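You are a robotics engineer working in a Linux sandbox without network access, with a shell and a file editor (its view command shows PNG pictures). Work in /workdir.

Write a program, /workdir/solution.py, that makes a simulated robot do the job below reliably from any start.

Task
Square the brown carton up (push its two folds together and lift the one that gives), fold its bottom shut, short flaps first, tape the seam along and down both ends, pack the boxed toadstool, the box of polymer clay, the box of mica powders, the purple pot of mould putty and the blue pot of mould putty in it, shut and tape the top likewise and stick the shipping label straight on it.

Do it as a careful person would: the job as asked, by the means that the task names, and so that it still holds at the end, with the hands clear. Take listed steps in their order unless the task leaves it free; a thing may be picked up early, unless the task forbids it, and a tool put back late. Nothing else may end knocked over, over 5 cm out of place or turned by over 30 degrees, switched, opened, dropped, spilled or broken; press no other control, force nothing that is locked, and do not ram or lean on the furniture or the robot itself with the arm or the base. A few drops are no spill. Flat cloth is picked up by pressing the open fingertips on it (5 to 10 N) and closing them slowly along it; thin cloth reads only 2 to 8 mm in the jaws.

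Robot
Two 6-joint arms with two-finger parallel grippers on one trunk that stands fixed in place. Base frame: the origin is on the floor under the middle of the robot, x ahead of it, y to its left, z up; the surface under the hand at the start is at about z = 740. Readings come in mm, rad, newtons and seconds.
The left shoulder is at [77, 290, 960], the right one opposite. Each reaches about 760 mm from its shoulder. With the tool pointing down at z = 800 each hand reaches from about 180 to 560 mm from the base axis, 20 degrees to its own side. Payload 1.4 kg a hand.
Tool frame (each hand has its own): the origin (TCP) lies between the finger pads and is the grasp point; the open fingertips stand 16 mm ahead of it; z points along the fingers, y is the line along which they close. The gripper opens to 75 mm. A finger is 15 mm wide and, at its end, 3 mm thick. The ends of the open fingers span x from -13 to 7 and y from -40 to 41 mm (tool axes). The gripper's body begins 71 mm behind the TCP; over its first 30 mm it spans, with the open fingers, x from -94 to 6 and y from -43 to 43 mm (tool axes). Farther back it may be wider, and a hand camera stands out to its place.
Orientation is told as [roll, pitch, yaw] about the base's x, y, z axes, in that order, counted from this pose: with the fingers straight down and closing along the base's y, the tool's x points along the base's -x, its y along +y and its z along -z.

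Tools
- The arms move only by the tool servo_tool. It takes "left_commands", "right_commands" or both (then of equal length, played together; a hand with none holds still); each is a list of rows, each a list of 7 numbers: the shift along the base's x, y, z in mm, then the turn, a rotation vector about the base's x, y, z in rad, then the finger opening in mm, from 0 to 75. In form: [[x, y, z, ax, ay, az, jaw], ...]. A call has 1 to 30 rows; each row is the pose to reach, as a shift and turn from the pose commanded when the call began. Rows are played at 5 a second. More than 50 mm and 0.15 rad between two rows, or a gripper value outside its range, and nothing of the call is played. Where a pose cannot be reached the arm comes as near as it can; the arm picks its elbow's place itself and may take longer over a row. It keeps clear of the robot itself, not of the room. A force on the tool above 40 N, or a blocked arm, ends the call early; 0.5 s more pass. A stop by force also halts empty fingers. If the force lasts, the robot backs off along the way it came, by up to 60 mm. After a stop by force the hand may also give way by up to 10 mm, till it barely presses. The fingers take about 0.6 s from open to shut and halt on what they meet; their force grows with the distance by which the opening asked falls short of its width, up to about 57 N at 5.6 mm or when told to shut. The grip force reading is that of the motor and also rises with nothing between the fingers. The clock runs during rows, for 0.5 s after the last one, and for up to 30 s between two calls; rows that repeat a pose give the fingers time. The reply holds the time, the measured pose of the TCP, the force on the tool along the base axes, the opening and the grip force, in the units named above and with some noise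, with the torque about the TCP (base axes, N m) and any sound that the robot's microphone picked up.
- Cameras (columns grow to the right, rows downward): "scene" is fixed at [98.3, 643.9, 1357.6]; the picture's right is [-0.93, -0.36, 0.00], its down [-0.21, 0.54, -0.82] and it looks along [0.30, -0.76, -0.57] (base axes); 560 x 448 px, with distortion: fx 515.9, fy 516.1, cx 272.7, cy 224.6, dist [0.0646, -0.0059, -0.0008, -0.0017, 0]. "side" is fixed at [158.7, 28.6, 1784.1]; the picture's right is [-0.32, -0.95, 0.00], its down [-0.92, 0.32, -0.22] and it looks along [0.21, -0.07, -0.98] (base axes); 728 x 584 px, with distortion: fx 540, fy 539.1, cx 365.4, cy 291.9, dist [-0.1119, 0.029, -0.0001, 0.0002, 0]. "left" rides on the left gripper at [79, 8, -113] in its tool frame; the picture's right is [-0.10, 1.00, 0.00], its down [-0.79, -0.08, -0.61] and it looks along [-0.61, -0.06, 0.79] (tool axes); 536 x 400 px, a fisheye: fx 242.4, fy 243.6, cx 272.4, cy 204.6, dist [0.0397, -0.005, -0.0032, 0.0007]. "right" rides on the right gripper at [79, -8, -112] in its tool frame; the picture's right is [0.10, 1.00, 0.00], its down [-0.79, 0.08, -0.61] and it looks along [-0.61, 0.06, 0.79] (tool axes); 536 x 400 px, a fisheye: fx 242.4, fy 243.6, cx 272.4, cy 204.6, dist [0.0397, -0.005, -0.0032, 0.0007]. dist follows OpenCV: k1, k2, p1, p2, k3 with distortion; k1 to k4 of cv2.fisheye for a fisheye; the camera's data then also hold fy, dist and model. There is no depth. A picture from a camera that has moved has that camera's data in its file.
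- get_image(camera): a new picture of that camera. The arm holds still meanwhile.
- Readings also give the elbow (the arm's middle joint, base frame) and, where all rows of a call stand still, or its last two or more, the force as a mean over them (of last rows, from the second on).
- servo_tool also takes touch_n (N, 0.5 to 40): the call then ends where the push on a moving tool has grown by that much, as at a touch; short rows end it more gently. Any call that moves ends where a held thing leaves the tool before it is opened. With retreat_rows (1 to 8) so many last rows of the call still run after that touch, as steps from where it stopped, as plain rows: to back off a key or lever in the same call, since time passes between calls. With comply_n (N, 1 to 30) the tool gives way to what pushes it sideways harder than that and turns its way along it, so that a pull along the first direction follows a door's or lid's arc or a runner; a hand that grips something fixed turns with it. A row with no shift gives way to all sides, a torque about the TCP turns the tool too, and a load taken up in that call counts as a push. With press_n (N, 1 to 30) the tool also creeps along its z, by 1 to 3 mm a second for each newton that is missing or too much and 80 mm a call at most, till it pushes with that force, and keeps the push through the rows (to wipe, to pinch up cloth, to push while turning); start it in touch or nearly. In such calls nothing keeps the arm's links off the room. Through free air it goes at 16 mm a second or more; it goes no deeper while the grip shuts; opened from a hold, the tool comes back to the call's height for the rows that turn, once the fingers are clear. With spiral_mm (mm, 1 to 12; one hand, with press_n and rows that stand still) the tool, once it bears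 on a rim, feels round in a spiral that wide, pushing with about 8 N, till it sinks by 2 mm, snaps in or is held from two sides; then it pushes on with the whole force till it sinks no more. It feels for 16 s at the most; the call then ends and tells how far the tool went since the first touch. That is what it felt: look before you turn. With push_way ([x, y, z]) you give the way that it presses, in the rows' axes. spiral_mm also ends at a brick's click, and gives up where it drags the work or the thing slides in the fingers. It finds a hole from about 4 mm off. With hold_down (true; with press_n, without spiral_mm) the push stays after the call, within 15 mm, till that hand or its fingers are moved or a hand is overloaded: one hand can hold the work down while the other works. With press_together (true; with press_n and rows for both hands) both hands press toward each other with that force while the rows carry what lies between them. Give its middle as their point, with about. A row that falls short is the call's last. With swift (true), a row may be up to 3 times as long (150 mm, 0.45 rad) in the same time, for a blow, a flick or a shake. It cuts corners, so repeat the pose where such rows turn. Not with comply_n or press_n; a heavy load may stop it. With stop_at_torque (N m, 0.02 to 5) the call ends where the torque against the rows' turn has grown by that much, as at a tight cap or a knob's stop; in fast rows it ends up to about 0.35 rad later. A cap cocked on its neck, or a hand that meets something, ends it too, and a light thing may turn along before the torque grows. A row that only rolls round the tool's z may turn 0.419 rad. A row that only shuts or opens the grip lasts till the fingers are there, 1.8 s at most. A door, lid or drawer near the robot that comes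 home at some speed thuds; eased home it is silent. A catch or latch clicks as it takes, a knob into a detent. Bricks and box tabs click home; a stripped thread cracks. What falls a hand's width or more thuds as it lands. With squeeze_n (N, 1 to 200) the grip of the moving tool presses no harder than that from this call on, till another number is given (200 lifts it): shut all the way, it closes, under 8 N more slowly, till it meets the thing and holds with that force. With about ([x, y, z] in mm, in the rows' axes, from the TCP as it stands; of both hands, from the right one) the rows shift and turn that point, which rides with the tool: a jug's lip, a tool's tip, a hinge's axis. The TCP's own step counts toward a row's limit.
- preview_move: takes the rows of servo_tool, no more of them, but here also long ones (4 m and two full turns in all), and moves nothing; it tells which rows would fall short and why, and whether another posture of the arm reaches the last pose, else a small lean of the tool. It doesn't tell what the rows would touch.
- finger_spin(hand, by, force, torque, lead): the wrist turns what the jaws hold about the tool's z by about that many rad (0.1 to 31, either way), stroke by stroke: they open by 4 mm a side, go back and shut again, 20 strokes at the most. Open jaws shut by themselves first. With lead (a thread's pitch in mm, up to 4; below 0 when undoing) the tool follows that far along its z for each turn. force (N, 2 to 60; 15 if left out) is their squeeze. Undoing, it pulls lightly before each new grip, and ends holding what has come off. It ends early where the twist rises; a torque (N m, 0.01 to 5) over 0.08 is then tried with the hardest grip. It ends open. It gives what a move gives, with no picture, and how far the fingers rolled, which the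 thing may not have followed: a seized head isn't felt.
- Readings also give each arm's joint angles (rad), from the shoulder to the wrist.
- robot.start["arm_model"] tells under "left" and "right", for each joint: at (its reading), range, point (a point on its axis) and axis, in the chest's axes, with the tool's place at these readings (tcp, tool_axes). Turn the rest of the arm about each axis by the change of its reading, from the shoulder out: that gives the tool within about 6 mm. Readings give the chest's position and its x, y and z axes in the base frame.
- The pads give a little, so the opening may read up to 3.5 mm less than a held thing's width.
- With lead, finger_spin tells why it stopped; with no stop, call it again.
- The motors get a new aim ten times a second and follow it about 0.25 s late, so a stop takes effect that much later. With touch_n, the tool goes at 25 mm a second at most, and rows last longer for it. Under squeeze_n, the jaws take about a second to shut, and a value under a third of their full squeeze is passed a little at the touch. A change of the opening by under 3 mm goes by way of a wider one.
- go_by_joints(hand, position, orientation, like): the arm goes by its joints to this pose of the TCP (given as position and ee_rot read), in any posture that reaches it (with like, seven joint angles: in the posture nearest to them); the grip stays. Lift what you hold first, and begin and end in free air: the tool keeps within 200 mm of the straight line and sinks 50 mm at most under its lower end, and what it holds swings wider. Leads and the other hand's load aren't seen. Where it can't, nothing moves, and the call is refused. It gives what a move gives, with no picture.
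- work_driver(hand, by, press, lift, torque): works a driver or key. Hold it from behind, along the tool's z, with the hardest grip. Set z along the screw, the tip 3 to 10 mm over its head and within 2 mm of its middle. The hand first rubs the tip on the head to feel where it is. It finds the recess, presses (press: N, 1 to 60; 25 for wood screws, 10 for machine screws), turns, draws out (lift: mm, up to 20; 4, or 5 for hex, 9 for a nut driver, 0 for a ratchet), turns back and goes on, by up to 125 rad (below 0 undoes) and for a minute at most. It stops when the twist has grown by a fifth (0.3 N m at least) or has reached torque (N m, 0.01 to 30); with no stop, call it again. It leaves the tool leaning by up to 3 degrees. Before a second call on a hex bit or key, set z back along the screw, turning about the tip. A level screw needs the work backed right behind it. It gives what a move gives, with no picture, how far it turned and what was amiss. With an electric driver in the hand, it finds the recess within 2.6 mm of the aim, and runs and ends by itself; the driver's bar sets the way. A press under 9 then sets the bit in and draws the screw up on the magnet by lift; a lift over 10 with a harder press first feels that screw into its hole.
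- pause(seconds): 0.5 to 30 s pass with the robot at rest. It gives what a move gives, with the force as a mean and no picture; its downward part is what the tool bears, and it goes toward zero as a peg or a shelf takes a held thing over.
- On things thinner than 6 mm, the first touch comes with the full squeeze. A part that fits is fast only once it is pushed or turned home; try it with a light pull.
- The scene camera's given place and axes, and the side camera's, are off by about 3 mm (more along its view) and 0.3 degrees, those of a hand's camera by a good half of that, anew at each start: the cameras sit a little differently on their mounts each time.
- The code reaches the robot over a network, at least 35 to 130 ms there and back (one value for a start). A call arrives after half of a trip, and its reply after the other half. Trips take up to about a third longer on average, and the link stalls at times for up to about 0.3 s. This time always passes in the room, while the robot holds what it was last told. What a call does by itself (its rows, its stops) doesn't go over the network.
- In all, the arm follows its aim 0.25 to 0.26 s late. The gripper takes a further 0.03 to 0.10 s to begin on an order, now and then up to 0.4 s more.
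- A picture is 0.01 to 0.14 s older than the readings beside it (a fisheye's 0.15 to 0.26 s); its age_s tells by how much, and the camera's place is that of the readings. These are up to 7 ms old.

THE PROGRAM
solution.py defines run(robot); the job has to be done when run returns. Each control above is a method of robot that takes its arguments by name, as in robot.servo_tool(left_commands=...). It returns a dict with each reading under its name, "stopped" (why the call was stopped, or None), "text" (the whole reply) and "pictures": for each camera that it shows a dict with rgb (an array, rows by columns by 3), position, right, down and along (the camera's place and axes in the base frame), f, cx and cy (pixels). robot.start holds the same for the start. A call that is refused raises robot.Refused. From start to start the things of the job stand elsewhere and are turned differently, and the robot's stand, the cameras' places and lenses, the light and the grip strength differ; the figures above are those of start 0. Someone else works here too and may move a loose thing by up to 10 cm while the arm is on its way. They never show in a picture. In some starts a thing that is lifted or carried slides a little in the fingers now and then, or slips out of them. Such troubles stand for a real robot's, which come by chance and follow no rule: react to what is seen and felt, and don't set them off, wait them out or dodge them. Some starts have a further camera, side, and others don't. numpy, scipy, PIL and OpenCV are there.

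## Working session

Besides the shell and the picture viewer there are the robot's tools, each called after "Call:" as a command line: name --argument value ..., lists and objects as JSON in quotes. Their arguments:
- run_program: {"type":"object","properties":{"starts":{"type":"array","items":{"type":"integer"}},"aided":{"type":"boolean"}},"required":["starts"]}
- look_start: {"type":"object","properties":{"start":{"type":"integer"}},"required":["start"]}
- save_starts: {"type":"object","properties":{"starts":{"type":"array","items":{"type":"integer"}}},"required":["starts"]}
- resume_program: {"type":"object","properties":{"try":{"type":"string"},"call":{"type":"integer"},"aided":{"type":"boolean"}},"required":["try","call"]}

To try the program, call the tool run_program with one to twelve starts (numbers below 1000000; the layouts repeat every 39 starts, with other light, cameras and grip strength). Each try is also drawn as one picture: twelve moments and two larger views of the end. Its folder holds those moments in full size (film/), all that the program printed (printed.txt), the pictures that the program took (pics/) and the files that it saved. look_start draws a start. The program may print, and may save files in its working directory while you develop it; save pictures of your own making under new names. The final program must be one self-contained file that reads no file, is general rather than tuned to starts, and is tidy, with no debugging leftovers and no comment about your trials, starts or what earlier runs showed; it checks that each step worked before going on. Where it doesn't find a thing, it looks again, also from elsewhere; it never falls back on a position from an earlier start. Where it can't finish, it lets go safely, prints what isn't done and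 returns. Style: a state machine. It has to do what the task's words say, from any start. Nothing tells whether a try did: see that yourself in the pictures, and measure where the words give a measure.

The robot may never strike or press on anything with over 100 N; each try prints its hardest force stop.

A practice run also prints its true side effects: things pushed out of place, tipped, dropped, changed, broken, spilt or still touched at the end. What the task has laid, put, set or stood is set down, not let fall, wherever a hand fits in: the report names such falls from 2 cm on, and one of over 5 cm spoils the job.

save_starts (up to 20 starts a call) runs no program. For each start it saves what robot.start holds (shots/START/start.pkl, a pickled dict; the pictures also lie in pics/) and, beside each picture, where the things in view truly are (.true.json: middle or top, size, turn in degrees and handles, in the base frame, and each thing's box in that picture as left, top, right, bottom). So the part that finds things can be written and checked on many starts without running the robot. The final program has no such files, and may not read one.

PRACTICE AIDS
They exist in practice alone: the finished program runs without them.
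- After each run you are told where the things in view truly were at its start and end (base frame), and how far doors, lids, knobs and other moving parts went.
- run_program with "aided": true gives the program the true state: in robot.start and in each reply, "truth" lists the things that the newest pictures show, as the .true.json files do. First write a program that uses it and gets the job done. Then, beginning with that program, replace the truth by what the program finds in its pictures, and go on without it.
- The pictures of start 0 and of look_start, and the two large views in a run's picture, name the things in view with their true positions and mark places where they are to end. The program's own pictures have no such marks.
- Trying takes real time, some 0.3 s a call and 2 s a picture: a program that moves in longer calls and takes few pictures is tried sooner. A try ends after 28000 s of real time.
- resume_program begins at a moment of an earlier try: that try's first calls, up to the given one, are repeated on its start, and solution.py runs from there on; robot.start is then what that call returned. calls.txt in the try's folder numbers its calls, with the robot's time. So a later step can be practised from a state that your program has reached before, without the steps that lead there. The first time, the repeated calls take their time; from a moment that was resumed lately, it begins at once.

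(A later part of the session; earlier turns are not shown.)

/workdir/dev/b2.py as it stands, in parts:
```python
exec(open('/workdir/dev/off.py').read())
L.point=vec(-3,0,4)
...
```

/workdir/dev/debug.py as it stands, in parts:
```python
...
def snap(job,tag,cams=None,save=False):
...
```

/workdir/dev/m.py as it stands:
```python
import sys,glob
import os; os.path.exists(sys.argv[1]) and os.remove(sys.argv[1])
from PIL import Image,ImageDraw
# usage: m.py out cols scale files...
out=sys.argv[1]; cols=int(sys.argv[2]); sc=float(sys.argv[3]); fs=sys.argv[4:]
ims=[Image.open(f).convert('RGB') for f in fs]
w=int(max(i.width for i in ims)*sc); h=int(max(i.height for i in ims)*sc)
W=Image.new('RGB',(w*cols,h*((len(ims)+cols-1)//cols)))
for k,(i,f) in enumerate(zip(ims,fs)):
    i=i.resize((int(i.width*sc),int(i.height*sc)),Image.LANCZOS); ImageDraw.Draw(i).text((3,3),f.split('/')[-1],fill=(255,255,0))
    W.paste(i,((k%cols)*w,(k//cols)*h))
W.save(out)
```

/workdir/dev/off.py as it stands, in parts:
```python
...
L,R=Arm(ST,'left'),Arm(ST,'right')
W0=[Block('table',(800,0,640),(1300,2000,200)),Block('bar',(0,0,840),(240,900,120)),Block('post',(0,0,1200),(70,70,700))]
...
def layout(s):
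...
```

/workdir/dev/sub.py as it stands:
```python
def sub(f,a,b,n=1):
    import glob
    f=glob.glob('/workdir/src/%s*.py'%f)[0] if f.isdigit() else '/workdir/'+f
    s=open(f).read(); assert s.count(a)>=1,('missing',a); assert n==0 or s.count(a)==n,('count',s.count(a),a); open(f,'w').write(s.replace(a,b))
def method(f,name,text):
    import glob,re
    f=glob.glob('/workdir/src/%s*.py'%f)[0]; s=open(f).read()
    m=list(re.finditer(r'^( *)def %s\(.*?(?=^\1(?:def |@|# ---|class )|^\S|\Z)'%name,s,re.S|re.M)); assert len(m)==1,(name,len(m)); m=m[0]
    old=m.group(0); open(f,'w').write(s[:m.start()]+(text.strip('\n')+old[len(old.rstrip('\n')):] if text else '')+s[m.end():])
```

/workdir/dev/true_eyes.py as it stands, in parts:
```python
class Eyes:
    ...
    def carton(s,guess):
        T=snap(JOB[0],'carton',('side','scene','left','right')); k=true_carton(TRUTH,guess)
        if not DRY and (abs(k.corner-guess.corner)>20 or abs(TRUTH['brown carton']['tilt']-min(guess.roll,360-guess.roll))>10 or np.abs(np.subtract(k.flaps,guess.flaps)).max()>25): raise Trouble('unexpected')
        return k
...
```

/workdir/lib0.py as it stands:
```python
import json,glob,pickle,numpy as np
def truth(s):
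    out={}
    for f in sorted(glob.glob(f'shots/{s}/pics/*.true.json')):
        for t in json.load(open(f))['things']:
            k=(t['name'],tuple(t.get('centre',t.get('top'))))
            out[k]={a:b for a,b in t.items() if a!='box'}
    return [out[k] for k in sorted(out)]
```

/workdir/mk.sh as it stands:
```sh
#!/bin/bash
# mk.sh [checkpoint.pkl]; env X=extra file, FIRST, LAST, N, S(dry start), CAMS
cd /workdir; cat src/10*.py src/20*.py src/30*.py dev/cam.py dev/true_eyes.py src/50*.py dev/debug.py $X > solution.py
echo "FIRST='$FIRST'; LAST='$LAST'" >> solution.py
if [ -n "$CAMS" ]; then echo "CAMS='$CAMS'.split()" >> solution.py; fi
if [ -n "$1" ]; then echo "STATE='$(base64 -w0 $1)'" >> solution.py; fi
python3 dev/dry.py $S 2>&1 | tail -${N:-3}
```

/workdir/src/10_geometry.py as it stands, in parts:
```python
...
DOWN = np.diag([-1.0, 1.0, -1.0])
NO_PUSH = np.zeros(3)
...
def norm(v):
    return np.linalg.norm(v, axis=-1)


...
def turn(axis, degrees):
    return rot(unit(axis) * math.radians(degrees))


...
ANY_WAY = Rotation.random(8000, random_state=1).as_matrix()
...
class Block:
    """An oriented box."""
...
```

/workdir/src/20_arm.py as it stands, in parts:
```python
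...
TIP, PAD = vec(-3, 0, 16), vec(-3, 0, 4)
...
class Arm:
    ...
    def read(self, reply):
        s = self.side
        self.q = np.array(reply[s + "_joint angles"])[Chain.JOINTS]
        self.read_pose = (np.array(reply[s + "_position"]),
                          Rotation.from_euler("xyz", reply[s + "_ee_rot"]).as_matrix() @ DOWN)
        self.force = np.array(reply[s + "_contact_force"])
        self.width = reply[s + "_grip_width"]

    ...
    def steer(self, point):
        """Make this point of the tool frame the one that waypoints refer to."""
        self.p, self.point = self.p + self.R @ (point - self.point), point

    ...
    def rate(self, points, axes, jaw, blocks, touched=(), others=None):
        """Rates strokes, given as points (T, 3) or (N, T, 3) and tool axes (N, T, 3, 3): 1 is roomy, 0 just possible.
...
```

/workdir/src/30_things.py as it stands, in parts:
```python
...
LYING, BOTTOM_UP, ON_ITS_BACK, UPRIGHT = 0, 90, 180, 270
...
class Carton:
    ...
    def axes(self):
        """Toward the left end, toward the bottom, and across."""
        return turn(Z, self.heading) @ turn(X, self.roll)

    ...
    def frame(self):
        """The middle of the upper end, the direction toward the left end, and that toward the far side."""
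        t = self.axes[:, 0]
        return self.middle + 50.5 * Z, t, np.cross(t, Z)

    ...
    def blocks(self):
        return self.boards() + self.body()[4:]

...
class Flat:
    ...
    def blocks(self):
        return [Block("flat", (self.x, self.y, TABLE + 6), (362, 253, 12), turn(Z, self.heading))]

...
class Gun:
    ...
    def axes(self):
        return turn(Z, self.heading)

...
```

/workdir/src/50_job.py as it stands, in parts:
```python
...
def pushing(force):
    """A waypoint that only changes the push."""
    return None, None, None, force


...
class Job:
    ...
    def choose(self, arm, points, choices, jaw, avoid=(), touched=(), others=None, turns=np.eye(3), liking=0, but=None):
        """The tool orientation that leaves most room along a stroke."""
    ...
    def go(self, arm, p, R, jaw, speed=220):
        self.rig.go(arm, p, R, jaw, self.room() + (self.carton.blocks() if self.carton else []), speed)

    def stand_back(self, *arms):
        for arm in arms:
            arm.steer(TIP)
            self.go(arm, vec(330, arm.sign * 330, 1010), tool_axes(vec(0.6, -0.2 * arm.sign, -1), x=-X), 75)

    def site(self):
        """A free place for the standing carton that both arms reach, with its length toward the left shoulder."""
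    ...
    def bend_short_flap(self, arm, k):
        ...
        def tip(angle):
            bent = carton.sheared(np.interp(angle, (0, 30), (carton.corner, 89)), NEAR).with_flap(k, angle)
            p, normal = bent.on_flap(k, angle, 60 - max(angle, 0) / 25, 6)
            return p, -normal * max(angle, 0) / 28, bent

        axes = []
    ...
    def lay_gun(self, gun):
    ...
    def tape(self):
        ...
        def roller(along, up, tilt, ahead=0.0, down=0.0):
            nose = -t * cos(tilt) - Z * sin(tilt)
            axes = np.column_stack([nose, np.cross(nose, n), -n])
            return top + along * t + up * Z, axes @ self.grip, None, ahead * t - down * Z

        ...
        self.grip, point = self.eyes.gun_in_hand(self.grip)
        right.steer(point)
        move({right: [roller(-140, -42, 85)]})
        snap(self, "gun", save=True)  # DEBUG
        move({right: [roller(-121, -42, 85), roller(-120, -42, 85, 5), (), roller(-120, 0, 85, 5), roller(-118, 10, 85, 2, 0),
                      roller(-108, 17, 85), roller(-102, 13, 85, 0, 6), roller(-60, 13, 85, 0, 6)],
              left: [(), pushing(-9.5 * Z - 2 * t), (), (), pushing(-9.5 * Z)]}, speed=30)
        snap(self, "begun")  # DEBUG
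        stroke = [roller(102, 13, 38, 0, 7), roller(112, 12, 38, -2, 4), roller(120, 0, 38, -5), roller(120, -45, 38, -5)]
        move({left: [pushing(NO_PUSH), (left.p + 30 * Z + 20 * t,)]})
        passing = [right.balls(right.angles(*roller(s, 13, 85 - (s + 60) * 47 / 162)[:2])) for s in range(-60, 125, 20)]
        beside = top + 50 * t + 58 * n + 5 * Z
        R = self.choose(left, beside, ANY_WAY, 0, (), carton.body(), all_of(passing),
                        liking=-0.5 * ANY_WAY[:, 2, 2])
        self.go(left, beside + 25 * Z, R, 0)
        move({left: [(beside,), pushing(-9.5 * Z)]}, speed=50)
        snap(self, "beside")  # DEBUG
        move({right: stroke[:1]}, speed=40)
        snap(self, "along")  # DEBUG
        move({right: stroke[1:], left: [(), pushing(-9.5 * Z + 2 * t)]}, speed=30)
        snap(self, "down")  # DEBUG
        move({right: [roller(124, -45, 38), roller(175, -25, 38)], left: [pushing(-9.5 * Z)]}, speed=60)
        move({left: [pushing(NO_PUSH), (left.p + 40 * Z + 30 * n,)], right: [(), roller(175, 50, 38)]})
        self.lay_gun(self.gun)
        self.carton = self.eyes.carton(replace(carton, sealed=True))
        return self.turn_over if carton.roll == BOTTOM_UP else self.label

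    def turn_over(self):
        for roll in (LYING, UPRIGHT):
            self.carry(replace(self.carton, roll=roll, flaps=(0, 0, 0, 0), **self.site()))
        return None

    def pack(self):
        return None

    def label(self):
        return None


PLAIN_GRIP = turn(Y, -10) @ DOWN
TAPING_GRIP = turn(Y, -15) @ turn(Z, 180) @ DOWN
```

Call:
resume_program --try "042_start1" --call 38 --aided true

```text
start 1: the program ran to its end; ended at 114 s after 14 calls; force stops 0; side effects: none; picture: runs/044_start1/film.png
truly, at the start (base frame, mm): brown carton middle [505.0, 35.0, 742.0], turned -90.0 degrees; boxed toadstool middle [611.0, 346.0, 761.0], turned 155.0 degrees; brown carton inside top [460.0, 35.0, 818.0], turned -90.0 degrees; box of polymer clay middle [553.0, 222.0, 757.0], turned -32.0 degrees; box of mica powders middle [638.0, 186.0, 756.0], turned -100.0 degrees; pot of mould putty middle [460.0, 227.0, 761.0], turned 107.0 degrees; pot of mould putty middle [417.0, 336.0, 761.0], turned 16.0 degrees; shipping label middle [675.0, -285.0, 815.0], turned -90.0 degrees; brown carton left bottom flap middle [420.0, 65.0, 748.0], turned to 0.0 degrees (shut 90.0, open 0.0); red tape gun middle [469.0, -378.0, 769.0], turned 6.0 degrees; brown carton front bottom flap middle [416.0, 35.0, 742.0], turned to 0.0 degrees (shut 90.0, open 0.0); brown carton left wall middle [505.0, 65.0, 748.0], turned to 2.0 degrees (shut 90.0, open 0.0); brown carton left top flap middle [590.0, 65.0, 748.0], turned to 0.0 degrees (shut 90.0, open 0.0); brown carton right bottom flap middle [420.0, -145.0, 744.0], turned to -0.0 degrees (shut 90.0, open 0.0); brown carton front top flap middle [594.0, 35.0, 742.0], turned to 0.0 degrees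 (shut 90.0, open 0.0); brown carton back bottom flap middle [416.0, -115.0, 751.0], turned to 0.0 degrees (shut 90.0, open 0.0)
truly, at the end (base frame, mm): brown carton middle [409.0, -100.0, 866.0], turned -31.0 degrees; boxed toadstool middle [611.0, 346.0, 761.0], turned 155.0 degrees; brown carton inside top [448.0, -34.0, 911.0], turned -31.0 degrees; box of polymer clay middle [553.0, 222.0, 757.0], turned -32.0 degrees; box of mica powders middle [639.0, 195.0, 756.0], turned -101.0 degrees; pot of mould putty middle [460.0, 227.0, 761.0], turned 107.0 degrees; pot of mould putty middle [417.0, 336.0, 761.0], turned 16.0 degrees; shipping label middle [675.0, -285.0, 815.0], turned -90.0 degrees; brown carton front bottom flap middle [408.0, -100.0, 955.0], turned to -1.4 degrees (shut 90.0, open 0.0); brown carton left bottom flap middle [361.0, 18.0, 951.0], turned to 0.0 degrees (shut 90.0, open 0.0); brown carton left wall middle [361.0, 18.0, 866.0], turned to 85.6 degrees (shut 90.0, open 0.0); brown carton back bottom flap middle [499.0, 30.0, 955.0], turned to -5.7 degrees (shut 90.0, open 0.0); brown carton right bottom flap middle [541.0, -89.0, 951.0], turned to 6.8 degrees (shut 90.0, open 0.0); brown carton back wall middle [497.0, 26.0, 866.0], turned to 94.4 degrees (shut 90.0, open 0.0); brown carton front top flap middle [409.0, -99.0, 778.0], turned to 1.3 degrees (shut 90.0, open 0.0); brown carton right wall middle [544.0, -91.0, 866.0], turned to 85.6 degrees (shut 90.0, open 0.0)
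truly, parts that move: brown carton left bottom flap turns from 90 (shut) to 0 (open) degrees: 0 at the start, 0 to 0 on the way, 0 at the end; brown carton front bottom flap turns from 90 (shut) to 0 (open) degrees: 0 at the start, -11.3 to 0.2 on the way, -1.4 at the end; brown carton left wall turns from 90 (shut) to 0 (open) degrees: 2 at the start, 2 to 129.9 on the way, 85.6 at the end; brown carton left top flap turns from 90 (shut) to 0 (open) degrees: 0 at the start, 0 to 0.2 on the way, 0.2 at the end; brown carton right bottom flap turns from 90 (shut) to 0 (open) degrees: -0 at the start, -0 to 19.1 on the way, 6.8 at the end; brown carton front top flap turns from 90 (shut) to 0 (open) degrees: 0 at the start, 0 to 1.4 on the way, 1.3 at the end; brown carton back bottom flap turns from 90 (shut) to 0 (open) degrees: 0 at the start, -5.8 to 0 on the way, -5.7 at the end; brown carton back wall turns from 90 (shut) to 0 (open) degrees: 108 at the start, 50.1 to 108 on the way, 94.4 at the end
9 bent bb=-6 fb=-11 lw=130 rb=19 rt=-6 (407,-102,864|142,88) l(1,2,-1)w2 r(32,10,35)w0 
10 carton bb=-6 lw=86 rb=7 (409,-100,866|149,90) l(-1,-1,-2)w50 r(0,0,0)w75 
TROUBLE unexpected [('fold_short_flaps', 888), ('bend_short_flap', 883), ('carton', 643)]
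```

```bash
cd /workdir && cat > /tmp/ed.py <<'EOF'
import sys; sys.path.insert(0,'/workdir/dev')
from sub import *
sub('50','''            return p, -normal * max(angle, 0) / 28, bent
''','''            aside = np.interp(angle, (40, 100), (55 if max(carton.flaps[:2]) < 50 else 20, 0))
            return p - aside * bent.across, -normal * np.interp(angle, (0, 20, 136), (0, 2, 5)), bent
''')
EOF
python3 /tmp/ed.py; LAST=tape N=22 ./mk.sh runs/042_start1/ck_38.pkl
```

```text
  rated pinch_flap left 1.04 [ 0.7 -0.5 -0.5] [-0.3  0.5 -0.8]
  rated bend_short_flap right 1.03 [ 0.1  0.2 -1. ] [ 0.5 -0.9 -0.1]
  rated bend_short_flap right 1.01 [ 0.3 -0.  -1. ] [ 0.3 -0.9  0.1]
  rated bend_short_flap right 0.63 [ 0.3 -0.3 -0.9] [ 0.4 -0.8  0.4]
  rated bend_short_flap right 1.00 [ 0.5 -0.3 -0.8] [ 0.2 -0.9  0.4]
  rated pinch_flap right 1.01 [ 0.4 -0.  -0.9] [-0.7  0.7 -0.3]
  rated bend_short_flap left 1.04 [ 0.3 -0.2 -0.9] [-0.9  0.3 -0.4]
  rated bend_short_flap left 1.07 [ 0.3 -0.2 -0.9] [-0.9  0.3 -0.4]
  rated bend_short_flap left 1.15 [ 0.5 -0.3 -0.8] [-0.8  0.1 -0.6]
  rated bend_short_flap left 1.01 [ 0.7 -0.3 -0.7] [-0.7  0.1 -0.7]
  rated fold_long_flaps right 0.45 [ 0.2  0.2 -1. ] [-0.6 -0.7 -0.3]
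  rated fold_long_flaps left 0.00 [ 0.8 -0.6 -0.1] [-0.  0. -1.]
  rated fold_long_flaps right 1.00 [ 0.2  0.2 -1. ] [-0.6 -0.7 -0.3]
  rated fold_long_flaps left 1.04 [ 0.7 -0.6 -0.5] [-0.4  0.3 -0.9]
time 113.39999999999999 cpu 4.451290607452393
```

Call:
resume_program --try "042_start1" --call 38 --aided true

```text
start 1: the program ran to its end; ended at 204 s after 54 calls; force stops 0; side effects: pk carton back bottom is still touched; pk carton front bottom is still touched; picture: runs/045_start1/film.png
truly, at the start (base frame, mm): brown carton middle [505.0, 35.0, 742.0], turned -90.0 degrees; boxed toadstool middle [611.0, 346.0, 761.0], turned 155.0 degrees; brown carton inside top [460.0, 35.0, 818.0], turned -90.0 degrees; box of polymer clay middle [553.0, 222.0, 757.0], turned -32.0 degrees; box of mica powders middle [638.0, 186.0, 756.0], turned -100.0 degrees; pot of mould putty middle [460.0, 227.0, 761.0], turned 107.0 degrees; pot of mould putty middle [417.0, 336.0, 761.0], turned 16.0 degrees; shipping label middle [675.0, -285.0, 815.0], turned -90.0 degrees; brown carton left bottom flap middle [420.0, 65.0, 748.0], turned to 0.0 degrees (shut 90.0, open 0.0); red tape gun middle [469.0, -378.0, 769.0], turned 6.0 degrees; brown carton front bottom flap middle [416.0, 35.0, 742.0], turned to 0.0 degrees (shut 90.0, open 0.0); brown carton left wall middle [505.0, 65.0, 748.0], turned to 2.0 degrees (shut 90.0, open 0.0); brown carton left top flap middle [590.0, 65.0, 748.0], turned to 0.0 degrees (shut 90.0, open 0.0); brown carton right bottom flap middle [420.0, -145.0, 744.0], turned to -0.0 degrees (shut 90.0, open 0.0); brown carton front top flap middle [594.0, 35.0, 742.0], turned to 0.0 degrees (shut 90.0, open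 0.0); brown carton back bottom flap middle [416.0, -115.0, 751.0], turned to 0.0 degrees (shut 90.0, open 0.0)
truly, at the end (base frame, mm): brown carton middle [417.0, -103.0, 866.0], turned -35.0 degrees; boxed toadstool middle [611.0, 346.0, 761.0], turned 155.0 degrees; brown carton inside top [461.0, -40.0, 911.0], turned -35.0 degrees; box of polymer clay middle [553.0, 222.0, 757.0], turned -32.0 degrees; box of mica powders middle [639.0, 195.0, 756.0], turned -101.0 degrees; pot of mould putty middle [460.0, 227.0, 761.0], turned 107.0 degrees; pot of mould putty middle [417.0, 336.0, 761.0], turned 16.0 degrees; shipping label middle [675.0, -285.0, 815.0], turned -90.0 degrees; brown carton left bottom flap middle [404.0, 0.0, 913.0], turned to 90.0 degrees (shut 90.0, open 0.0); brown carton left wall middle [372.0, 22.0, 866.0], turned to 90.9 degrees (shut 90.0, open 0.0); brown carton front bottom flap middle [439.0, -72.0, 917.0], turned to 90.3 degrees (shut 90.0, open 0.0); brown carton back bottom flap middle [481.0, -7.0, 917.0], turned to 90.3 degrees (shut 90.0, open 0.0); brown carton right bottom flap middle [516.0, -79.0, 913.0], turned to 90.0 degrees (shut 90.0, open 0.0); brown carton back wall middle [503.0, 24.0, 866.0], turned to 89.1 degrees (shut 90.0, open 0.0); brown carton left top flap middle [372.0, 22.0, 781.0], turned to 0.2 degrees (shut 90.0, open 0.0); brown carton right wall middle [548.0, -100.0, 866.0], turned to 90.9 degrees (shut 90.0, open 0.0)
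truly, parts that move: brown carton left bottom flap turns from 90 (shut) to 0 (open) degrees: 0 at the start, 0 to 136.5 on the way, 90 at the end; brown carton front bottom flap turns from 90 (shut) to 0 (open) degrees: 0 at the start, -11.5 to 90.3 on the way, 90.3 at the end; brown carton left wall turns from 90 (shut) to 0 (open) degrees: 2 at the start, 2 to 93.5 on the way, 90.9 at the end; brown carton left top flap turns from 90 (shut) to 0 (open) degrees: 0 at the start, 0 to 0.2 on the way, 0.2 at the end; brown carton right bottom flap turns from 90 (shut) to 0 (open) degrees: -0 at the start, -0.3 to 127.8 on the way, 90 at the end; brown carton front top flap turns from 90 (shut) to 0 (open) degrees: 0 at the start, -0.1 to 4.5 on the way, -0 at the end; brown carton back bottom flap turns from 90 (shut) to 0 (open) degrees: 0 at the start, -5.9 to 90.3 on the way, 90.3 at the end; brown carton back wall turns from 90 (shut) to 0 (open) degrees: 108 at the start, 86.5 to 108 on the way, 89.1 at the end
9 bent bb=-6 fb=-12 lw=87 rb=128 (412,-95,866|143,87) l(5,6,-1)w2 r(-10,-11,5)w0 
10 carton bb=-6 lw=86 rb=71 (410,-100,866|148,90) l(1,1,-1)w50 r(0,-1,0)w74 
CK 56 fold_short_flaps
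11 bent bb=-6 fb=-6 ft=4 lb=136 lw=94 rb=70 (411,-95,865|149,84) l(-1,-4,2)w0 r(0,-1,-3)w2 
12 carton bb=-6 lb=77 lw=87 rb=69 (411,-95,866|145,90) l(1,0,1)w75 r(-1,0,-1)w50 
CK 70 fold_short_flaps
CK 70 fold_long_flaps
13 pressed bb=-6 lb=102 lw=87 rb=78 (411,-96,866|145,90) l(1,0,0)w75 r(-5,1,0)w74 
  tight fold_long_flaps 912 left -0.03
14 far bb=60 lb=89 lw=92 rb=86 (417,-106,867|145,90) l(-3,-1,-1)w2 r(-1,1,-2)w75 
15 near bb=60 fb=90 lb=90 lw=91 rb=90 (416,-104,866|145,90) l(-2,-2,-2)w2 r(-2,-4,0)w0 
16 carton bb=90 fb=90 lb=90 lw=91 rb=90 (417,-103,866|145,90) l(3,0,4)w46 r(-1,1,-4)w0 
CK 92 tape
```

```bash
cd /workdir && LAST=turn_over N=22 CAMS="scene right" ./mk.sh runs/045_start1/ck_92.pkl
```

```text
  rated tape left 1.28 [ 0.5 -0.4 -0.8] [-0.6  0.4 -0.6]
  rated tape left 1.05 [-0.1 -0.7 -0.7] [-1.   0.   0.1]
time 79.10000000000001 cpu 3.0143892765045166
```

Call:
resume_program --try "045_start1" --call 92 --aided true

```text
start 1: the program ran to its end; ended at 292 s after 42 calls; force stops 0; side effects: none; picture: runs/046_start1/film.png
truly, at the start (base frame, mm): brown carton middle [505.0, 35.0, 742.0], turned -90.0 degrees; boxed toadstool middle [611.0, 346.0, 761.0], turned 155.0 degrees; brown carton inside top [460.0, 35.0, 818.0], turned -90.0 degrees; box of polymer clay middle [553.0, 222.0, 757.0], turned -32.0 degrees; box of mica powders middle [638.0, 186.0, 756.0], turned -100.0 degrees; pot of mould putty middle [460.0, 227.0, 761.0], turned 107.0 degrees; pot of mould putty middle [417.0, 336.0, 761.0], turned 16.0 degrees; shipping label middle [675.0, -285.0, 815.0], turned -90.0 degrees; brown carton left bottom flap middle [420.0, 65.0, 748.0], turned to 0.0 degrees (shut 90.0, open 0.0); red tape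 gun middle [469.0, -378.0, 769.0], turned 6.0 degrees; brown carton front bottom flap middle [416.0, 35.0, 742.0], turned to 0.0 degrees (shut 90.0, open 0.0); brown carton left wall middle [505.0, 65.0, 748.0], turned to 2.0 degrees (shut 90.0, open 0.0); brown carton left top flap middle [590.0, 65.0, 748.0], turned to 0.0 degrees (shut 90.0, open 0.0); brown carton right bottom flap middle [420.0, -145.0, 744.0], turned to -0.0 degrees (shut 90.0, open 0.0); brown carton front top flap middle [594.0, 35.0, 742.0], turned to 0.0 degrees (shut 90.0, open 0.0); brown carton back bottom flap middle [416.0, -115.0, 751.0], turned to 0.0 degrees (shut 90.0, open 0.0)
truly, at the end (base frame, mm): brown carton middle [417.0, -104.0, 866.0], turned -35.0 degrees; boxed toadstool middle [611.0, 346.0, 761.0], turned 155.0 degrees; brown carton inside top [461.0, -41.0, 911.0], turned -35.0 degrees; box of polymer clay middle [553.0, 222.0, 757.0], turned -32.0 degrees; box of mica powders middle [639.0, 195.0, 756.0], turned -101.0 degrees; pot of mould putty middle [460.0, 227.0, 761.0], turned 107.0 degrees; pot of mould putty middle [417.0, 336.0, 761.0], turned 16.0 degrees; shipping label middle [675.0, -285.0, 815.0], turned -90.0 degrees; brown carton back bottom flap middle [481.0, -8.0, 917.0], turned to 90.3 degrees (shut 90.0, open 0.0); red tape gun middle [481.0, -427.0, 769.0], turned 47.0 degrees; brown carton left bottom flap middle [404.0, -1.0, 913.0], turned to 90.0 degrees (shut 90.0, open 0.0); brown carton back wall middle [503.0, 24.0, 866.0], turned to 89.1 degrees (shut 90.0, open 0.0); brown carton left wall middle [372.0, 21.0, 866.0], turned to 90.9 degrees (shut 90.0, open 0.0); brown carton front bottom flap middle [439.0, -73.0, 917.0], turned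 to 90.2 degrees (shut 90.0, open 0.0); brown carton right bottom flap middle [516.0, -80.0, 913.0], turned to 90.0 degrees (shut 90.0, open 0.0); brown carton back top flap middle [502.0, 23.0, 778.0], turned to 1.1 degrees (shut 90.0, open 0.0)
truly, parts that move: brown carton left bottom flap turns from 90 (shut) to 0 (open) degrees: 0 at the start, 0 to 136.5 on the way, 90 at the end; brown carton front bottom flap turns from 90 (shut) to 0 (open) degrees: 0 at the start, -11.5 to 90.3 on the way, 90.2 at the end; brown carton left wall turns from 90 (shut) to 0 (open) degrees: 2 at the start, 2 to 93.5 on the way, 90.9 at the end; brown carton left top flap turns from 90 (shut) to 0 (open) degrees: 0 at the start, 0 to 0.2 on the way, 0.2 at the end; brown carton right bottom flap turns from 90 (shut) to 0 (open) degrees: -0 at the start, -0.3 to 127.8 on the way, 90 at the end; brown carton front top flap turns from 90 (shut) to 0 (open) degrees: 0 at the start, -0.1 to 4.5 on the way, -0 at the end; brown carton back bottom flap turns from 90 (shut) to 0 (open) degrees: 0 at the start, -5.9 to 90.3 on the way, 90.3 at the end; brown carton back wall turns from 90 (shut) to 0 (open) degrees: 108 at the start, 86.5 to 108 on the way, 89.1 at the end
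17 gun bb=90 fb=90 lb=90 lw=91 rb=90 (417,-104,866|145,90) l(-7,5,1)w46 r(-3,2,-6)w22 
18 begun bb=90 fb=90 lb=90 lw=91 rb=90 (417,-104,866|145,90) l(-8,5,0)w46 r(4,-7,-8)w22 ripriprip+rip
19 beside bb=90 fb=90 lb=90 lw=91 rb=90 (417,-104,866|145,90) l(0,1,-4)w0 r(3,-6,-7)w22 
20 along bb=90 fb=90 lb=90 lw=91 rb=90 (417,-104,866|145,90) l(0,0,-4)w0 r(1,-10,-5)w22 ripriprip
21 down bb=90 fb=90 lb=90 lw=91 rb=90 (417,-104,866|145,90) l(-1,1,-4)w0 r(29,-49,51)w22 
22 gun bb=90 fb=90 lb=90 lw=91 rb=90 (417,-104,866|145,90) l(-1,0,1)w0 r(-1,0,-3)w65 snap
23 carton bb=90 fb=90 lb=90 lw=91 rb=90 (417,-104,866|145,90) l(-1,0,1)w0 r(-1,0,-3)w65 
CK 134 turn_over
```

```bash
cd /workdir && python3 dev/m.py /tmp/m.png 3 0.9 runs/046_start1/s{18,20,21}*scene.png runs/046_start1/s21*right.png runs/046_start1/s23*{scene,left}.png
```

```text
(no output)
```

View /tmp/m.png

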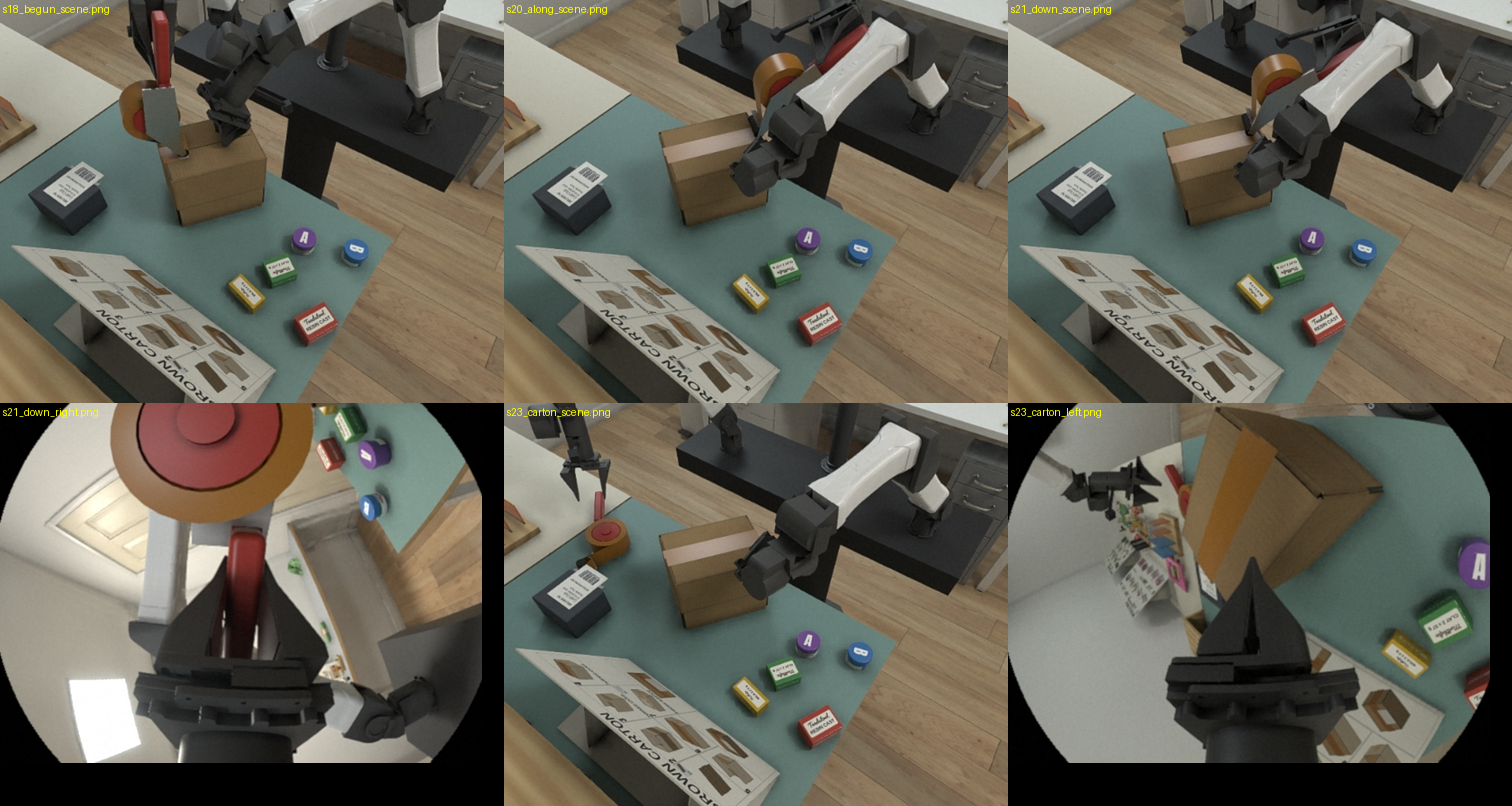

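```bash
cd /workdir && cat > /tmp/ed.py <<'EOF'
import sys; sys.path.insert(0,'/workdir/dev')
from sub import *
sub('50','''stroke = [roller(102, 13, 38, 0, 7), roller(112, 12, 38, -2, 4), roller(120, 0, 38, -5), roller(120, -45, 38, -5)]''',
'''stroke = [roller(102, 13, 38, 1, 7), roller(110, 13, 38, 1, 3), roller(120, 8, 38, 1, 1), roller(123, -8, 38, 0, 0.5),
                  roller(120, -10, 38, -5), roller(120, -48, 38, -5, 1)]''')
sub('50','roller(124, -45, 38), roller(175, -25, 38)','roller(124, -48, 38), roller(175, -25, 38)')
sub('50','''        self.lay_gun(self.gun)
''','''        self.lay_gun(self.gun)
        self.stand_back(left, right)
''')
EOF
python3 /tmp/ed.py; LAST=turn_over N=22 CAMS="scene right" ./mk.sh runs/045_start1/ck_92.pkl
```

```text
  rated tape left 1.28 [ 0.5 -0.4 -0.8] [-0.6  0.4 -0.6]
  rated tape left 1.05 [-0.1 -0.7 -0.7] [-1.   0.   0.1]
time 89.80000000000003 cpu 2.4862935543060303
```

Call:
resume_program --try "045_start1" --call 92 --aided true

```text
start 1: the program ran to its end; ended at 302 s after 45 calls; force stops 0; side effects: none; picture: runs/047_start1/film.png
truly, at the start (base frame, mm): brown carton middle [505.0, 35.0, 742.0], turned -90.0 degrees; boxed toadstool middle [611.0, 346.0, 761.0], turned 155.0 degrees; brown carton inside top [460.0, 35.0, 818.0], turned -90.0 degrees; box of polymer clay middle [553.0, 222.0, 757.0], turned -32.0 degrees; box of mica powders middle [638.0, 186.0, 756.0], turned -100.0 degrees; pot of mould putty middle [460.0, 227.0, 761.0], turned 107.0 degrees; pot of mould putty middle [417.0, 336.0, 761.0], turned 16.0 degrees; shipping label middle [675.0, -285.0, 815.0], turned -90.0 degrees; brown carton left bottom flap middle [420.0, 65.0, 748.0], turned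 to 0.0 degrees (shut 90.0, open 0.0); red tape gun middle [469.0, -378.0, 769.0], turned 6.0 degrees; brown carton front bottom flap middle [416.0, 35.0, 742.0], turned to 0.0 degrees (shut 90.0, open 0.0); brown carton left wall middle [505.0, 65.0, 748.0], turned to 2.0 degrees (shut 90.0, open 0.0); brown carton left top flap middle [590.0, 65.0, 748.0], turned to 0.0 degrees (shut 90.0, open 0.0); brown carton right bottom flap middle [420.0, -145.0, 744.0], turned to -0.0 degrees (shut 90.0, open 0.0); brown carton front top flap middle [594.0, 35.0, 742.0], turned to 0.0 degrees (shut 90.0, open 0.0); brown carton back bottom flap middle [416.0, -115.0, 751.0], turned to 0.0 degrees (shut 90.0, open 0.0)
truly, at the end (base frame, mm): brown carton middle [417.0, -104.0, 866.0], turned -35.0 degrees; boxed toadstool middle [611.0, 346.0, 761.0], turned 155.0 degrees; brown carton inside top [461.0, -41.0, 911.0], turned -35.0 degrees; box of polymer clay middle [553.0, 222.0, 757.0], turned -32.0 degrees; box of mica powders middle [639.0, 195.0, 756.0], turned -101.0 degrees; pot of mould putty middle [460.0, 227.0, 761.0], turned 107.0 degrees; pot of mould putty middle [417.0, 336.0, 761.0], turned 16.0 degrees; shipping label middle [675.0, -285.0, 815.0], turned -90.0 degrees; brown carton front bottom flap middle [439.0, -73.0, 917.0], turned to 90.2 degrees (shut 90.0, open 0.0); red tape gun middle [483.0, -425.0, 769.0], turned 48.0 degrees; brown carton right bottom flap middle [516.0, -80.0, 913.0], turned to 90.0 degrees (shut 90.0, open 0.0); brown carton front top flap middle [417.0, -104.0, 778.0], turned to 0.4 degrees (shut 90.0, open 0.0); brown carton left wall middle [372.0, 21.0, 866.0], turned to 90.8 degrees (shut 90.0, open 0.0); brown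 carton left bottom flap middle [404.0, -1.0, 913.0], turned to 90.0 degrees (shut 90.0, open 0.0); brown carton right wall middle [548.0, -101.0, 866.0], turned to 90.8 degrees (shut 90.0, open 0.0); brown carton back bottom flap middle [481.0, -8.0, 917.0], turned to 90.3 degrees (shut 90.0, open 0.0)
truly, parts that move: brown carton left bottom flap turns from 90 (shut) to 0 (open) degrees: 0 at the start, 0 to 90 on the way, 90 at the end; brown carton front bottom flap turns from 90 (shut) to 0 (open) degrees: 0 at the start, 0 to 90.3 on the way, 90.2 at the end; brown carton left wall turns from 90 (shut) to 0 (open) degrees: 2 at the start, 2 to 90.9 on the way, 90.8 at the end; brown carton left top flap turns from 90 (shut) to 0 (open) degrees: 0 at the start, 0 to 0.2 on the way, 0.2 at the end; brown carton right bottom flap turns from 90 (shut) to 0 (open) degrees: -0 at the start, -0 to 90 on the way, 90 at the end; brown carton front top flap turns from 90 (shut) to 0 (open) degrees: 0 at the start, 0 to 0.4 on the way, 0.4 at the end; brown carton back bottom flap turns from 90 (shut) to 0 (open) degrees: 0 at the start, 0 to 90.3 on the way, 90.3 at the end; brown carton back wall turns from 90 (shut) to 0 (open) degrees: 89.1 at the start, 89.1 to 89.2 on the way, 89.2 at the end
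17 gun bb=90 fb=90 lb=90 lw=91 rb=90 (417,-104,866|145,90) l(-7,6,0)w46 r(-4,2,-7)w22 
18 begun bb=90 fb=90 lb=90 lw=91 rb=90 (417,-104,866|145,90) l(-8,5,0)w46 r(4,-8,-7)w22 ripripriprip+rip
19 beside bb=90 fb=90 lb=90 lw=91 rb=90 (417,-104,866|145,90) l(0,1,-4)w0 r(3,-8,-7)w22 
20 along bb=90 fb=90 lb=90 lw=91 rb=90 (417,-104,866|145,90) l(0,1,-4)w0 r(-24,0,-52)w22 ripriprip
21 down bb=90 fb=90 lb=90 lw=91 rb=90 (417,-104,866|145,90) l(0,1,-4)w0 r(5,-15,2)w22 riprip
22 gun bb=90 fb=90 lb=90 lw=91 rb=90 (417,-104,866|145,90) l(0,0,1)w0 r(-1,-1,-2)w65 snap
23 carton bb=90 fb=90 lb=90 lw=91 rb=90 (417,-104,866|145,90) l(0,1,0)w75 r(-1,-1,0)w75 
CK 137 turn_over
```

```bash
cd /workdir && python3 dev/m.py /tmp/m.png 3 0.9 runs/047_start1/s23*{scene,left,right}.png
```

```text
(no output)
```

View /tmp/m.png

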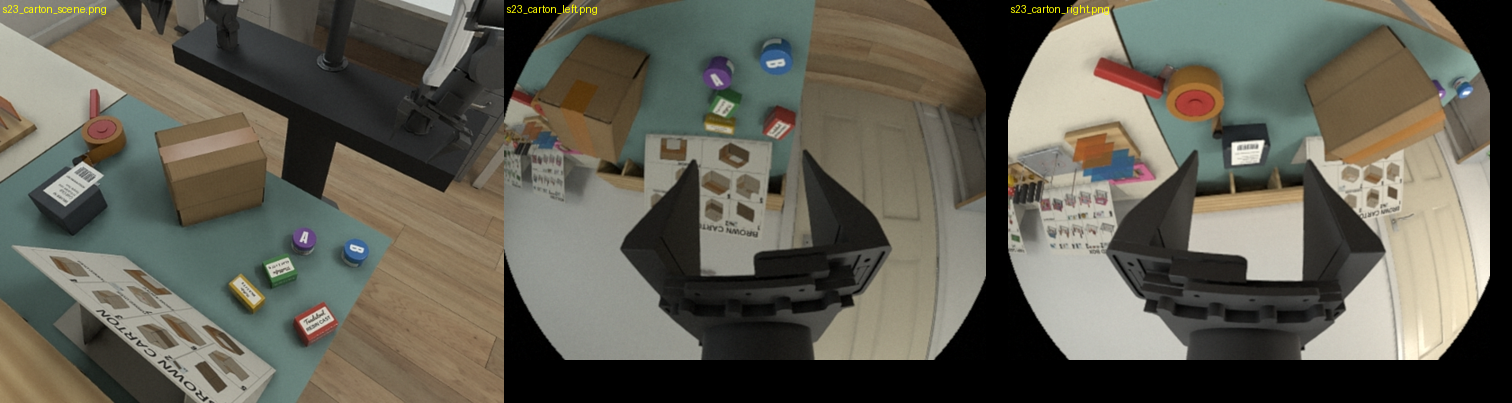

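```bash
cd /workdir && cat > /tmp/ed.py <<'EOF'
import sys; sys.path.insert(0,'/workdir/dev')
from sub import *
open('/workdir/dev/old_job.py','w').write(open('/workdir/src/50_job.py').read())
method('50','carry','')
method('50','turn_over','''
    def turn_over(self):
        """Takes the carton between two fingertips, below its middle, and rolls it over till it hangs bottom down."""
        start, move = self.carton, self.rig.move
        goal = replace(start, roll=UPRIGHT, flaps=(0, 0, 0, 0), **self.site())
        _, t, n = start.frame()
        foot = start.middle - 127 * Z

        def both(p, along=t, force=4.5):
            return {arm: [(p + arm.sign * 112 * along, None, None, -arm.sign * force * along)] for arm in self.rig.arms}

        for arm in self.rig.arms:
            out = arm.sign * t
            arm.steer(TIP)
            beyond = Block("carton", foot, (217, 600, 600), turn(Z, start.heading))
            R = self.choose(arm, [foot + 112 * out + p for p in (85 * Z, 150 * Z + 70 * n)], ANY_WAY, 0, (), [beyond],
                            liking=-0.6 * ANY_WAY[:, 2, 2])
            self.go(arm, foot + 135 * out + 85 * Z, R, 0)
        move(both(foot + 85 * Z, force=0), speed=30)
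        move(both(foot + 85 * Z), speed=30)
        for a in (10, 20, 30):
            move(both(foot + 77 * n + turn(t, a) @ (85 * Z - 77 * n)), speed=50)
        snap(self, "rolled")  # DEBUG
        move(both(foot + 53 * n + 150 * Z), speed=30)
        snap(self, "lifted")  # DEBUG
        move(both(goal.middle + 85 * Z, goal.axes[:, 0]), speed=50)
        snap(self, "back")  # DEBUG
        move(both(goal.middle + 40 * Z, goal.axes[:, 0]), speed=30)
        move({arm: [pushing(NO_PUSH), (arm.p + 30 * arm.sign * goal.axes[:, 0],)] for arm in self.rig.arms}, speed=40)
        self.carton = self.eyes.carton(goal)
        return self.pack
''')
EOF
python3 /tmp/ed.py; LAST=pack N=22 CAMS="scene" ./mk.sh runs/047_start1/ck_137.pkl
```

```text
  rated turn_over left 1.06 [ 0.5 -0.4 -0.7] [ 0.5  0.8 -0.1]
  rated turn_over right -0.39 [ 0.1  0.9 -0.4] [-0.3 -0.4 -0.9]
time 29.3 cpu 1.0329933166503906
```

Call:
resume_program --try "047_start1" --call 137 --aided true

```text
start 1: the program ran to its end; ended at 335 s after 20 calls; force stops 0; side effects: none; picture: runs/048_start1/film.png
truly, at the start (base frame, mm): brown carton middle [505.0, 35.0, 742.0], turned -90.0 degrees; boxed toadstool middle [611.0, 346.0, 761.0], turned 155.0 degrees; brown carton inside top [460.0, 35.0, 818.0], turned -90.0 degrees; box of polymer clay middle [553.0, 222.0, 757.0], turned -32.0 degrees; box of mica powders middle [638.0, 186.0, 756.0], turned -100.0 degrees; pot of mould putty middle [460.0, 227.0, 761.0], turned 107.0 degrees; pot of mould putty middle [417.0, 336.0, 761.0], turned 16.0 degrees; shipping label middle [675.0, -285.0, 815.0], turned -90.0 degrees; brown carton left bottom flap middle [420.0, 65.0, 748.0], turned to 0.0 degrees (shut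 90.0, open 0.0); red tape gun middle [469.0, -378.0, 769.0], turned 6.0 degrees; brown carton front bottom flap middle [416.0, 35.0, 742.0], turned to 0.0 degrees (shut 90.0, open 0.0); brown carton left wall middle [505.0, 65.0, 748.0], turned to 2.0 degrees (shut 90.0, open 0.0); brown carton left top flap middle [590.0, 65.0, 748.0], turned to 0.0 degrees (shut 90.0, open 0.0); brown carton right bottom flap middle [420.0, -145.0, 744.0], turned to -0.0 degrees (shut 90.0, open 0.0); brown carton front top flap middle [594.0, 35.0, 742.0], turned to 0.0 degrees (shut 90.0, open 0.0); brown carton back bottom flap middle [416.0, -115.0, 751.0], turned to 0.0 degrees (shut 90.0, open 0.0)
truly, at the end (base frame, mm): brown carton middle [515.0, -26.0, 792.0], turned -41.0 degrees; boxed toadstool middle [611.0, 346.0, 761.0], turned 155.0 degrees; brown carton inside top [465.0, -85.0, 748.0], turned -41.0 degrees; box of polymer clay middle [553.0, 222.0, 757.0], turned -32.0 degrees; box of mica powders middle [639.0, 195.0, 756.0], turned -101.0 degrees; pot of mould putty middle [460.0, 227.0, 761.0], turned 107.0 degrees; pot of mould putty middle [417.0, 336.0, 761.0], turned 16.0 degrees; shipping label middle [675.0, -285.0, 815.0], turned -90.0 degrees; brown carton right top flap middle [545.0, -153.0, 877.0], turned to 0.3 degrees (shut 90.0, open 0.0); brown carton left top flap middle [383.0, -14.0, 877.0], turned to 0.2 degrees (shut 90.0, open 0.0); brown carton right wall middle [545.0, -153.0, 792.0], turned to 90.8 degrees (shut 90.0, open 0.0); brown carton left wall middle [383.0, -14.0, 792.0], turned to 90.8 degrees (shut 90.0, open 0.0); brown carton right bottom flap middle [517.0, -128.0, 746.0], turned to 89.8 degrees (shut 90.0, open 0.0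); brown carton left bottom flap middle [412.0, -40.0, 746.0], turned to 89.8 degrees (shut 90.0, open 0.0); brown carton front top flap middle [515.0, -26.0, 881.0], turned to 0.4 degrees (shut 90.0, open 0.0); brown carton back top flap middle [414.0, -141.0, 881.0], turned to 1.1 degrees (shut 90.0, open 0.0)
truly, parts that move: brown carton left bottom flap turns from 90 (shut) to 0 (open) degrees: 0 at the start, 0 to 90 on the way, 89.8 at the end; brown carton front bottom flap turns from 90 (shut) to 0 (open) degrees: 0 at the start, 0 to 90.3 on the way, 90.1 at the end; brown carton left wall turns from 90 (shut) to 0 (open) degrees: 2 at the start, 2 to 90.9 on the way, 90.8 at the end; brown carton left top flap turns from 90 (shut) to 0 (open) degrees: 0 at the start, 0 to 0.2 on the way, 0.2 at the end; brown carton right bottom flap turns from 90 (shut) to 0 (open) degrees: -0 at the start, -0 to 90 on the way, 89.8 at the end; brown carton front top flap turns from 90 (shut) to 0 (open) degrees: 0 at the start, 0 to 0.4 on the way, 0.4 at the end; brown carton back bottom flap turns from 90 (shut) to 0 (open) degrees: 0 at the start, 0 to 90.3 on the way, 90.3 at the end; brown carton back wall turns from 90 (shut) to 0 (open) degrees: 89.1 at the start, 89.1 to 89.2 on the way, 89.2 at the end
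  tight turn_over 999 right -0.39
24 rolled fb=90 lb=90 lw=91 rb=90 (462,-34,925|146,119) l(1,-2,2)w0 r(-1,3,1)w0 
25 lifted fb=90 lb=90 lw=91 rb=90 (497,15,961|146,164) l(-1,0,-3)w0 r(-4,2,-9)w0 
26 back fb=90 lb=90 lw=91 (520,-16,878|140,126) l(0,0,-1)w0 r(-5,2,-7)w0 
27 carton lb=90 lw=91 rb=90 (515,-26,792|139,90) l(1,2,-2)w0 r(0,1,-1)w0 
CK 157 pack
```

```bash
cd /workdir && cat > dev/b3.py <<'EOF'
exec(open('/workdir/dev/off.py').read())
for s in range(20):
    flat,items=layout(s); out=[]
    for it in items:
        d=it.top-L.base; r=norm(d[:2]); h=math.degrees(math.atan2(d[1],d[0])); rel=0 if it.round else (it.heading-h+90)%180-90
        W=W0+[b for i in items if i is not it for b in i.blocks()]
        yaws=[h+a for a in range(-120,121,15)] if it.round else [it.heading+a+e for a in ((0,90,180,270) if 'clay' in it.name else (0,180)) for e in(-15,0,15)]
        ok=[]
        for al in range(-10,56,5):
            K=np.array([turn(Z,y)@turn(X,b)@turn(Y,-al)@DOWN for y in yaws for b in(-14,-7,0,7,14)])
            sc=L.rate((it.top-20*Z)[None],K[:,None],min(75,it.size[1]+22),W).max()
            if sc>.15: ok.append(al)
        out.append('%s r%3d y%3d a%3s..%-3s'%(it.name.split()[-1][:3],r,rel,*( (ok[0],ok[-1]) if ok else ('--','--'))))
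    print('%2d'%s,' | '.join(out))
EOF
python3 dev/b3.py
```

```text
 0 pow r432 y-56 a-10..55  | cla r560 y 17 a-10..55  | toa r467 y  5 a -5..55  | put r345 y  0 a-10..55  | put r352 y  0 a-10..55 
 1 pow r589 y-88 a-10..40  | cla r499 y-23 a-10..55  | toa r552 y-29 a  5..55  | put r358 y  0 a-10..55  | put r406 y  0 a-10..55 
 2 pow r611 y 25 a 25..55  | cla r513 y 39 a-10..55  | toa r661 y -4 a 40..55  | put r348 y  0 a-10..55  | put r413 y  0 a-10..55 
 3 pow r490 y-12 a -5..55  | cla r243 y-64 a-10..55  | toa r355 y 19 a-10..55  | put r337 y  0 a-10..55  | put r481 y  0 a-10..55 
 4 pow r443 y-84 a-10..55  | cla r325 y 77 a-10..55  | toa r472 y 18 a-10..55  | put r221 y  0 a-10..55  | put r308 y  0 a-10..55 
 5 pow r495 y-62 a-10..55  | cla r302 y-42 a-10..55  | toa r352 y-46 a-10..55  | put r236 y  0 a-10..55  | put r453 y  0 a-10..55 
 6 pow r524 y-82 a-10..55  | cla r374 y-86 a-10..55  | toa r434 y 44 a-10..55  | put r341 y  0 a-10..55  | put r271 y  0 a-10..55 
 7 pow r375 y 77 a-10..55  | cla r308 y 72 a-10..55  | toa r538 y-77 a-10..55  | put r202 y  0 a-10..55  | put r399 y  0 a-10..55 
 8 pow r561 y-76 a-10..55  | cla r321 y-34 a-10..55  | toa r486 y 69 a-10..55  | put r243 y  0 a-10..55  | put r394 y  0 a-10..55 
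 9 pow r476 y-71 a-10..55  | cla r475 y-82 a-10..55  | toa r389 y-89 a-10..55  | put r246 y  0 a-10..55  | put r307 y  0 a-10..55 
10 pow r621 y-43 a 25..55  | cla r395 y 44 a-10..55  | toa r454 y-88 a-10..55  | put r314 y  0 a-10..55  | put r271 y  0 a-10..55 
11 pow r555 y  0 a 15..55  | cla r459 y 19 a-10..55  | toa r426 y 45 a-10..55  | put r353 y  0 a-10..55  | put r562 y  0 a-10..55 
12 pow r553 y 86 a-10..55  | cla r349 y-57 a-10..55  | toa r476 y -4 a -5..55  | put r265 y  0 a-10..55  | put r350 y  0 a-10..55 
13 pow r451 y-36 a-10..55  | cla r605 y 44 a 20..55  | toa r484 y 23 a-10..55  | put r339 y  0 a-10..55  | put r356 y  0 a-10..55 
14 pow r520 y-76 a-10..55  | cla r396 y-83 a-10..55  | toa r210 y  3 a-10..30  | put r254 y  0 a-10..55  | put r320 y  0 a-10..55 
15 pow r592 y 68 a-10..40  | cla r438 y-77 a-10..55  | toa r539 y-63 a-10..55  | put r391 y  0 a-10..55  | put r452 y  0 a-10..55 
16 pow r403 y 24 a-10..55  | cla r441 y  3 a-10..55  | toa r536 y-20 a  5..55  | put r225 y  0 a-10..55  | put r299 y  0 a-10..55 
17 pow r493 y-72 a-10..55  | cla r436 y 27 a-10..55  | toa r492 y 47 a-10..55  | put r337 y  0 a-10..55  | put r288 y  0 a-10..55 
18 pow r480 y 50 a-10..55  | cla r523 y 32 a-10..55  | toa r391 y 29 a-10..55  | put r312 y  0 a-10..55  | put r317 y  0 a-10..55 
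19 pow r615 y 17 a 25..55  | cla r667 y 34 a 40..55  | toa r488 y 22 a-10..55  | put r333 y  0 a-10..55  | put r437 y  0 a-10..55 
```

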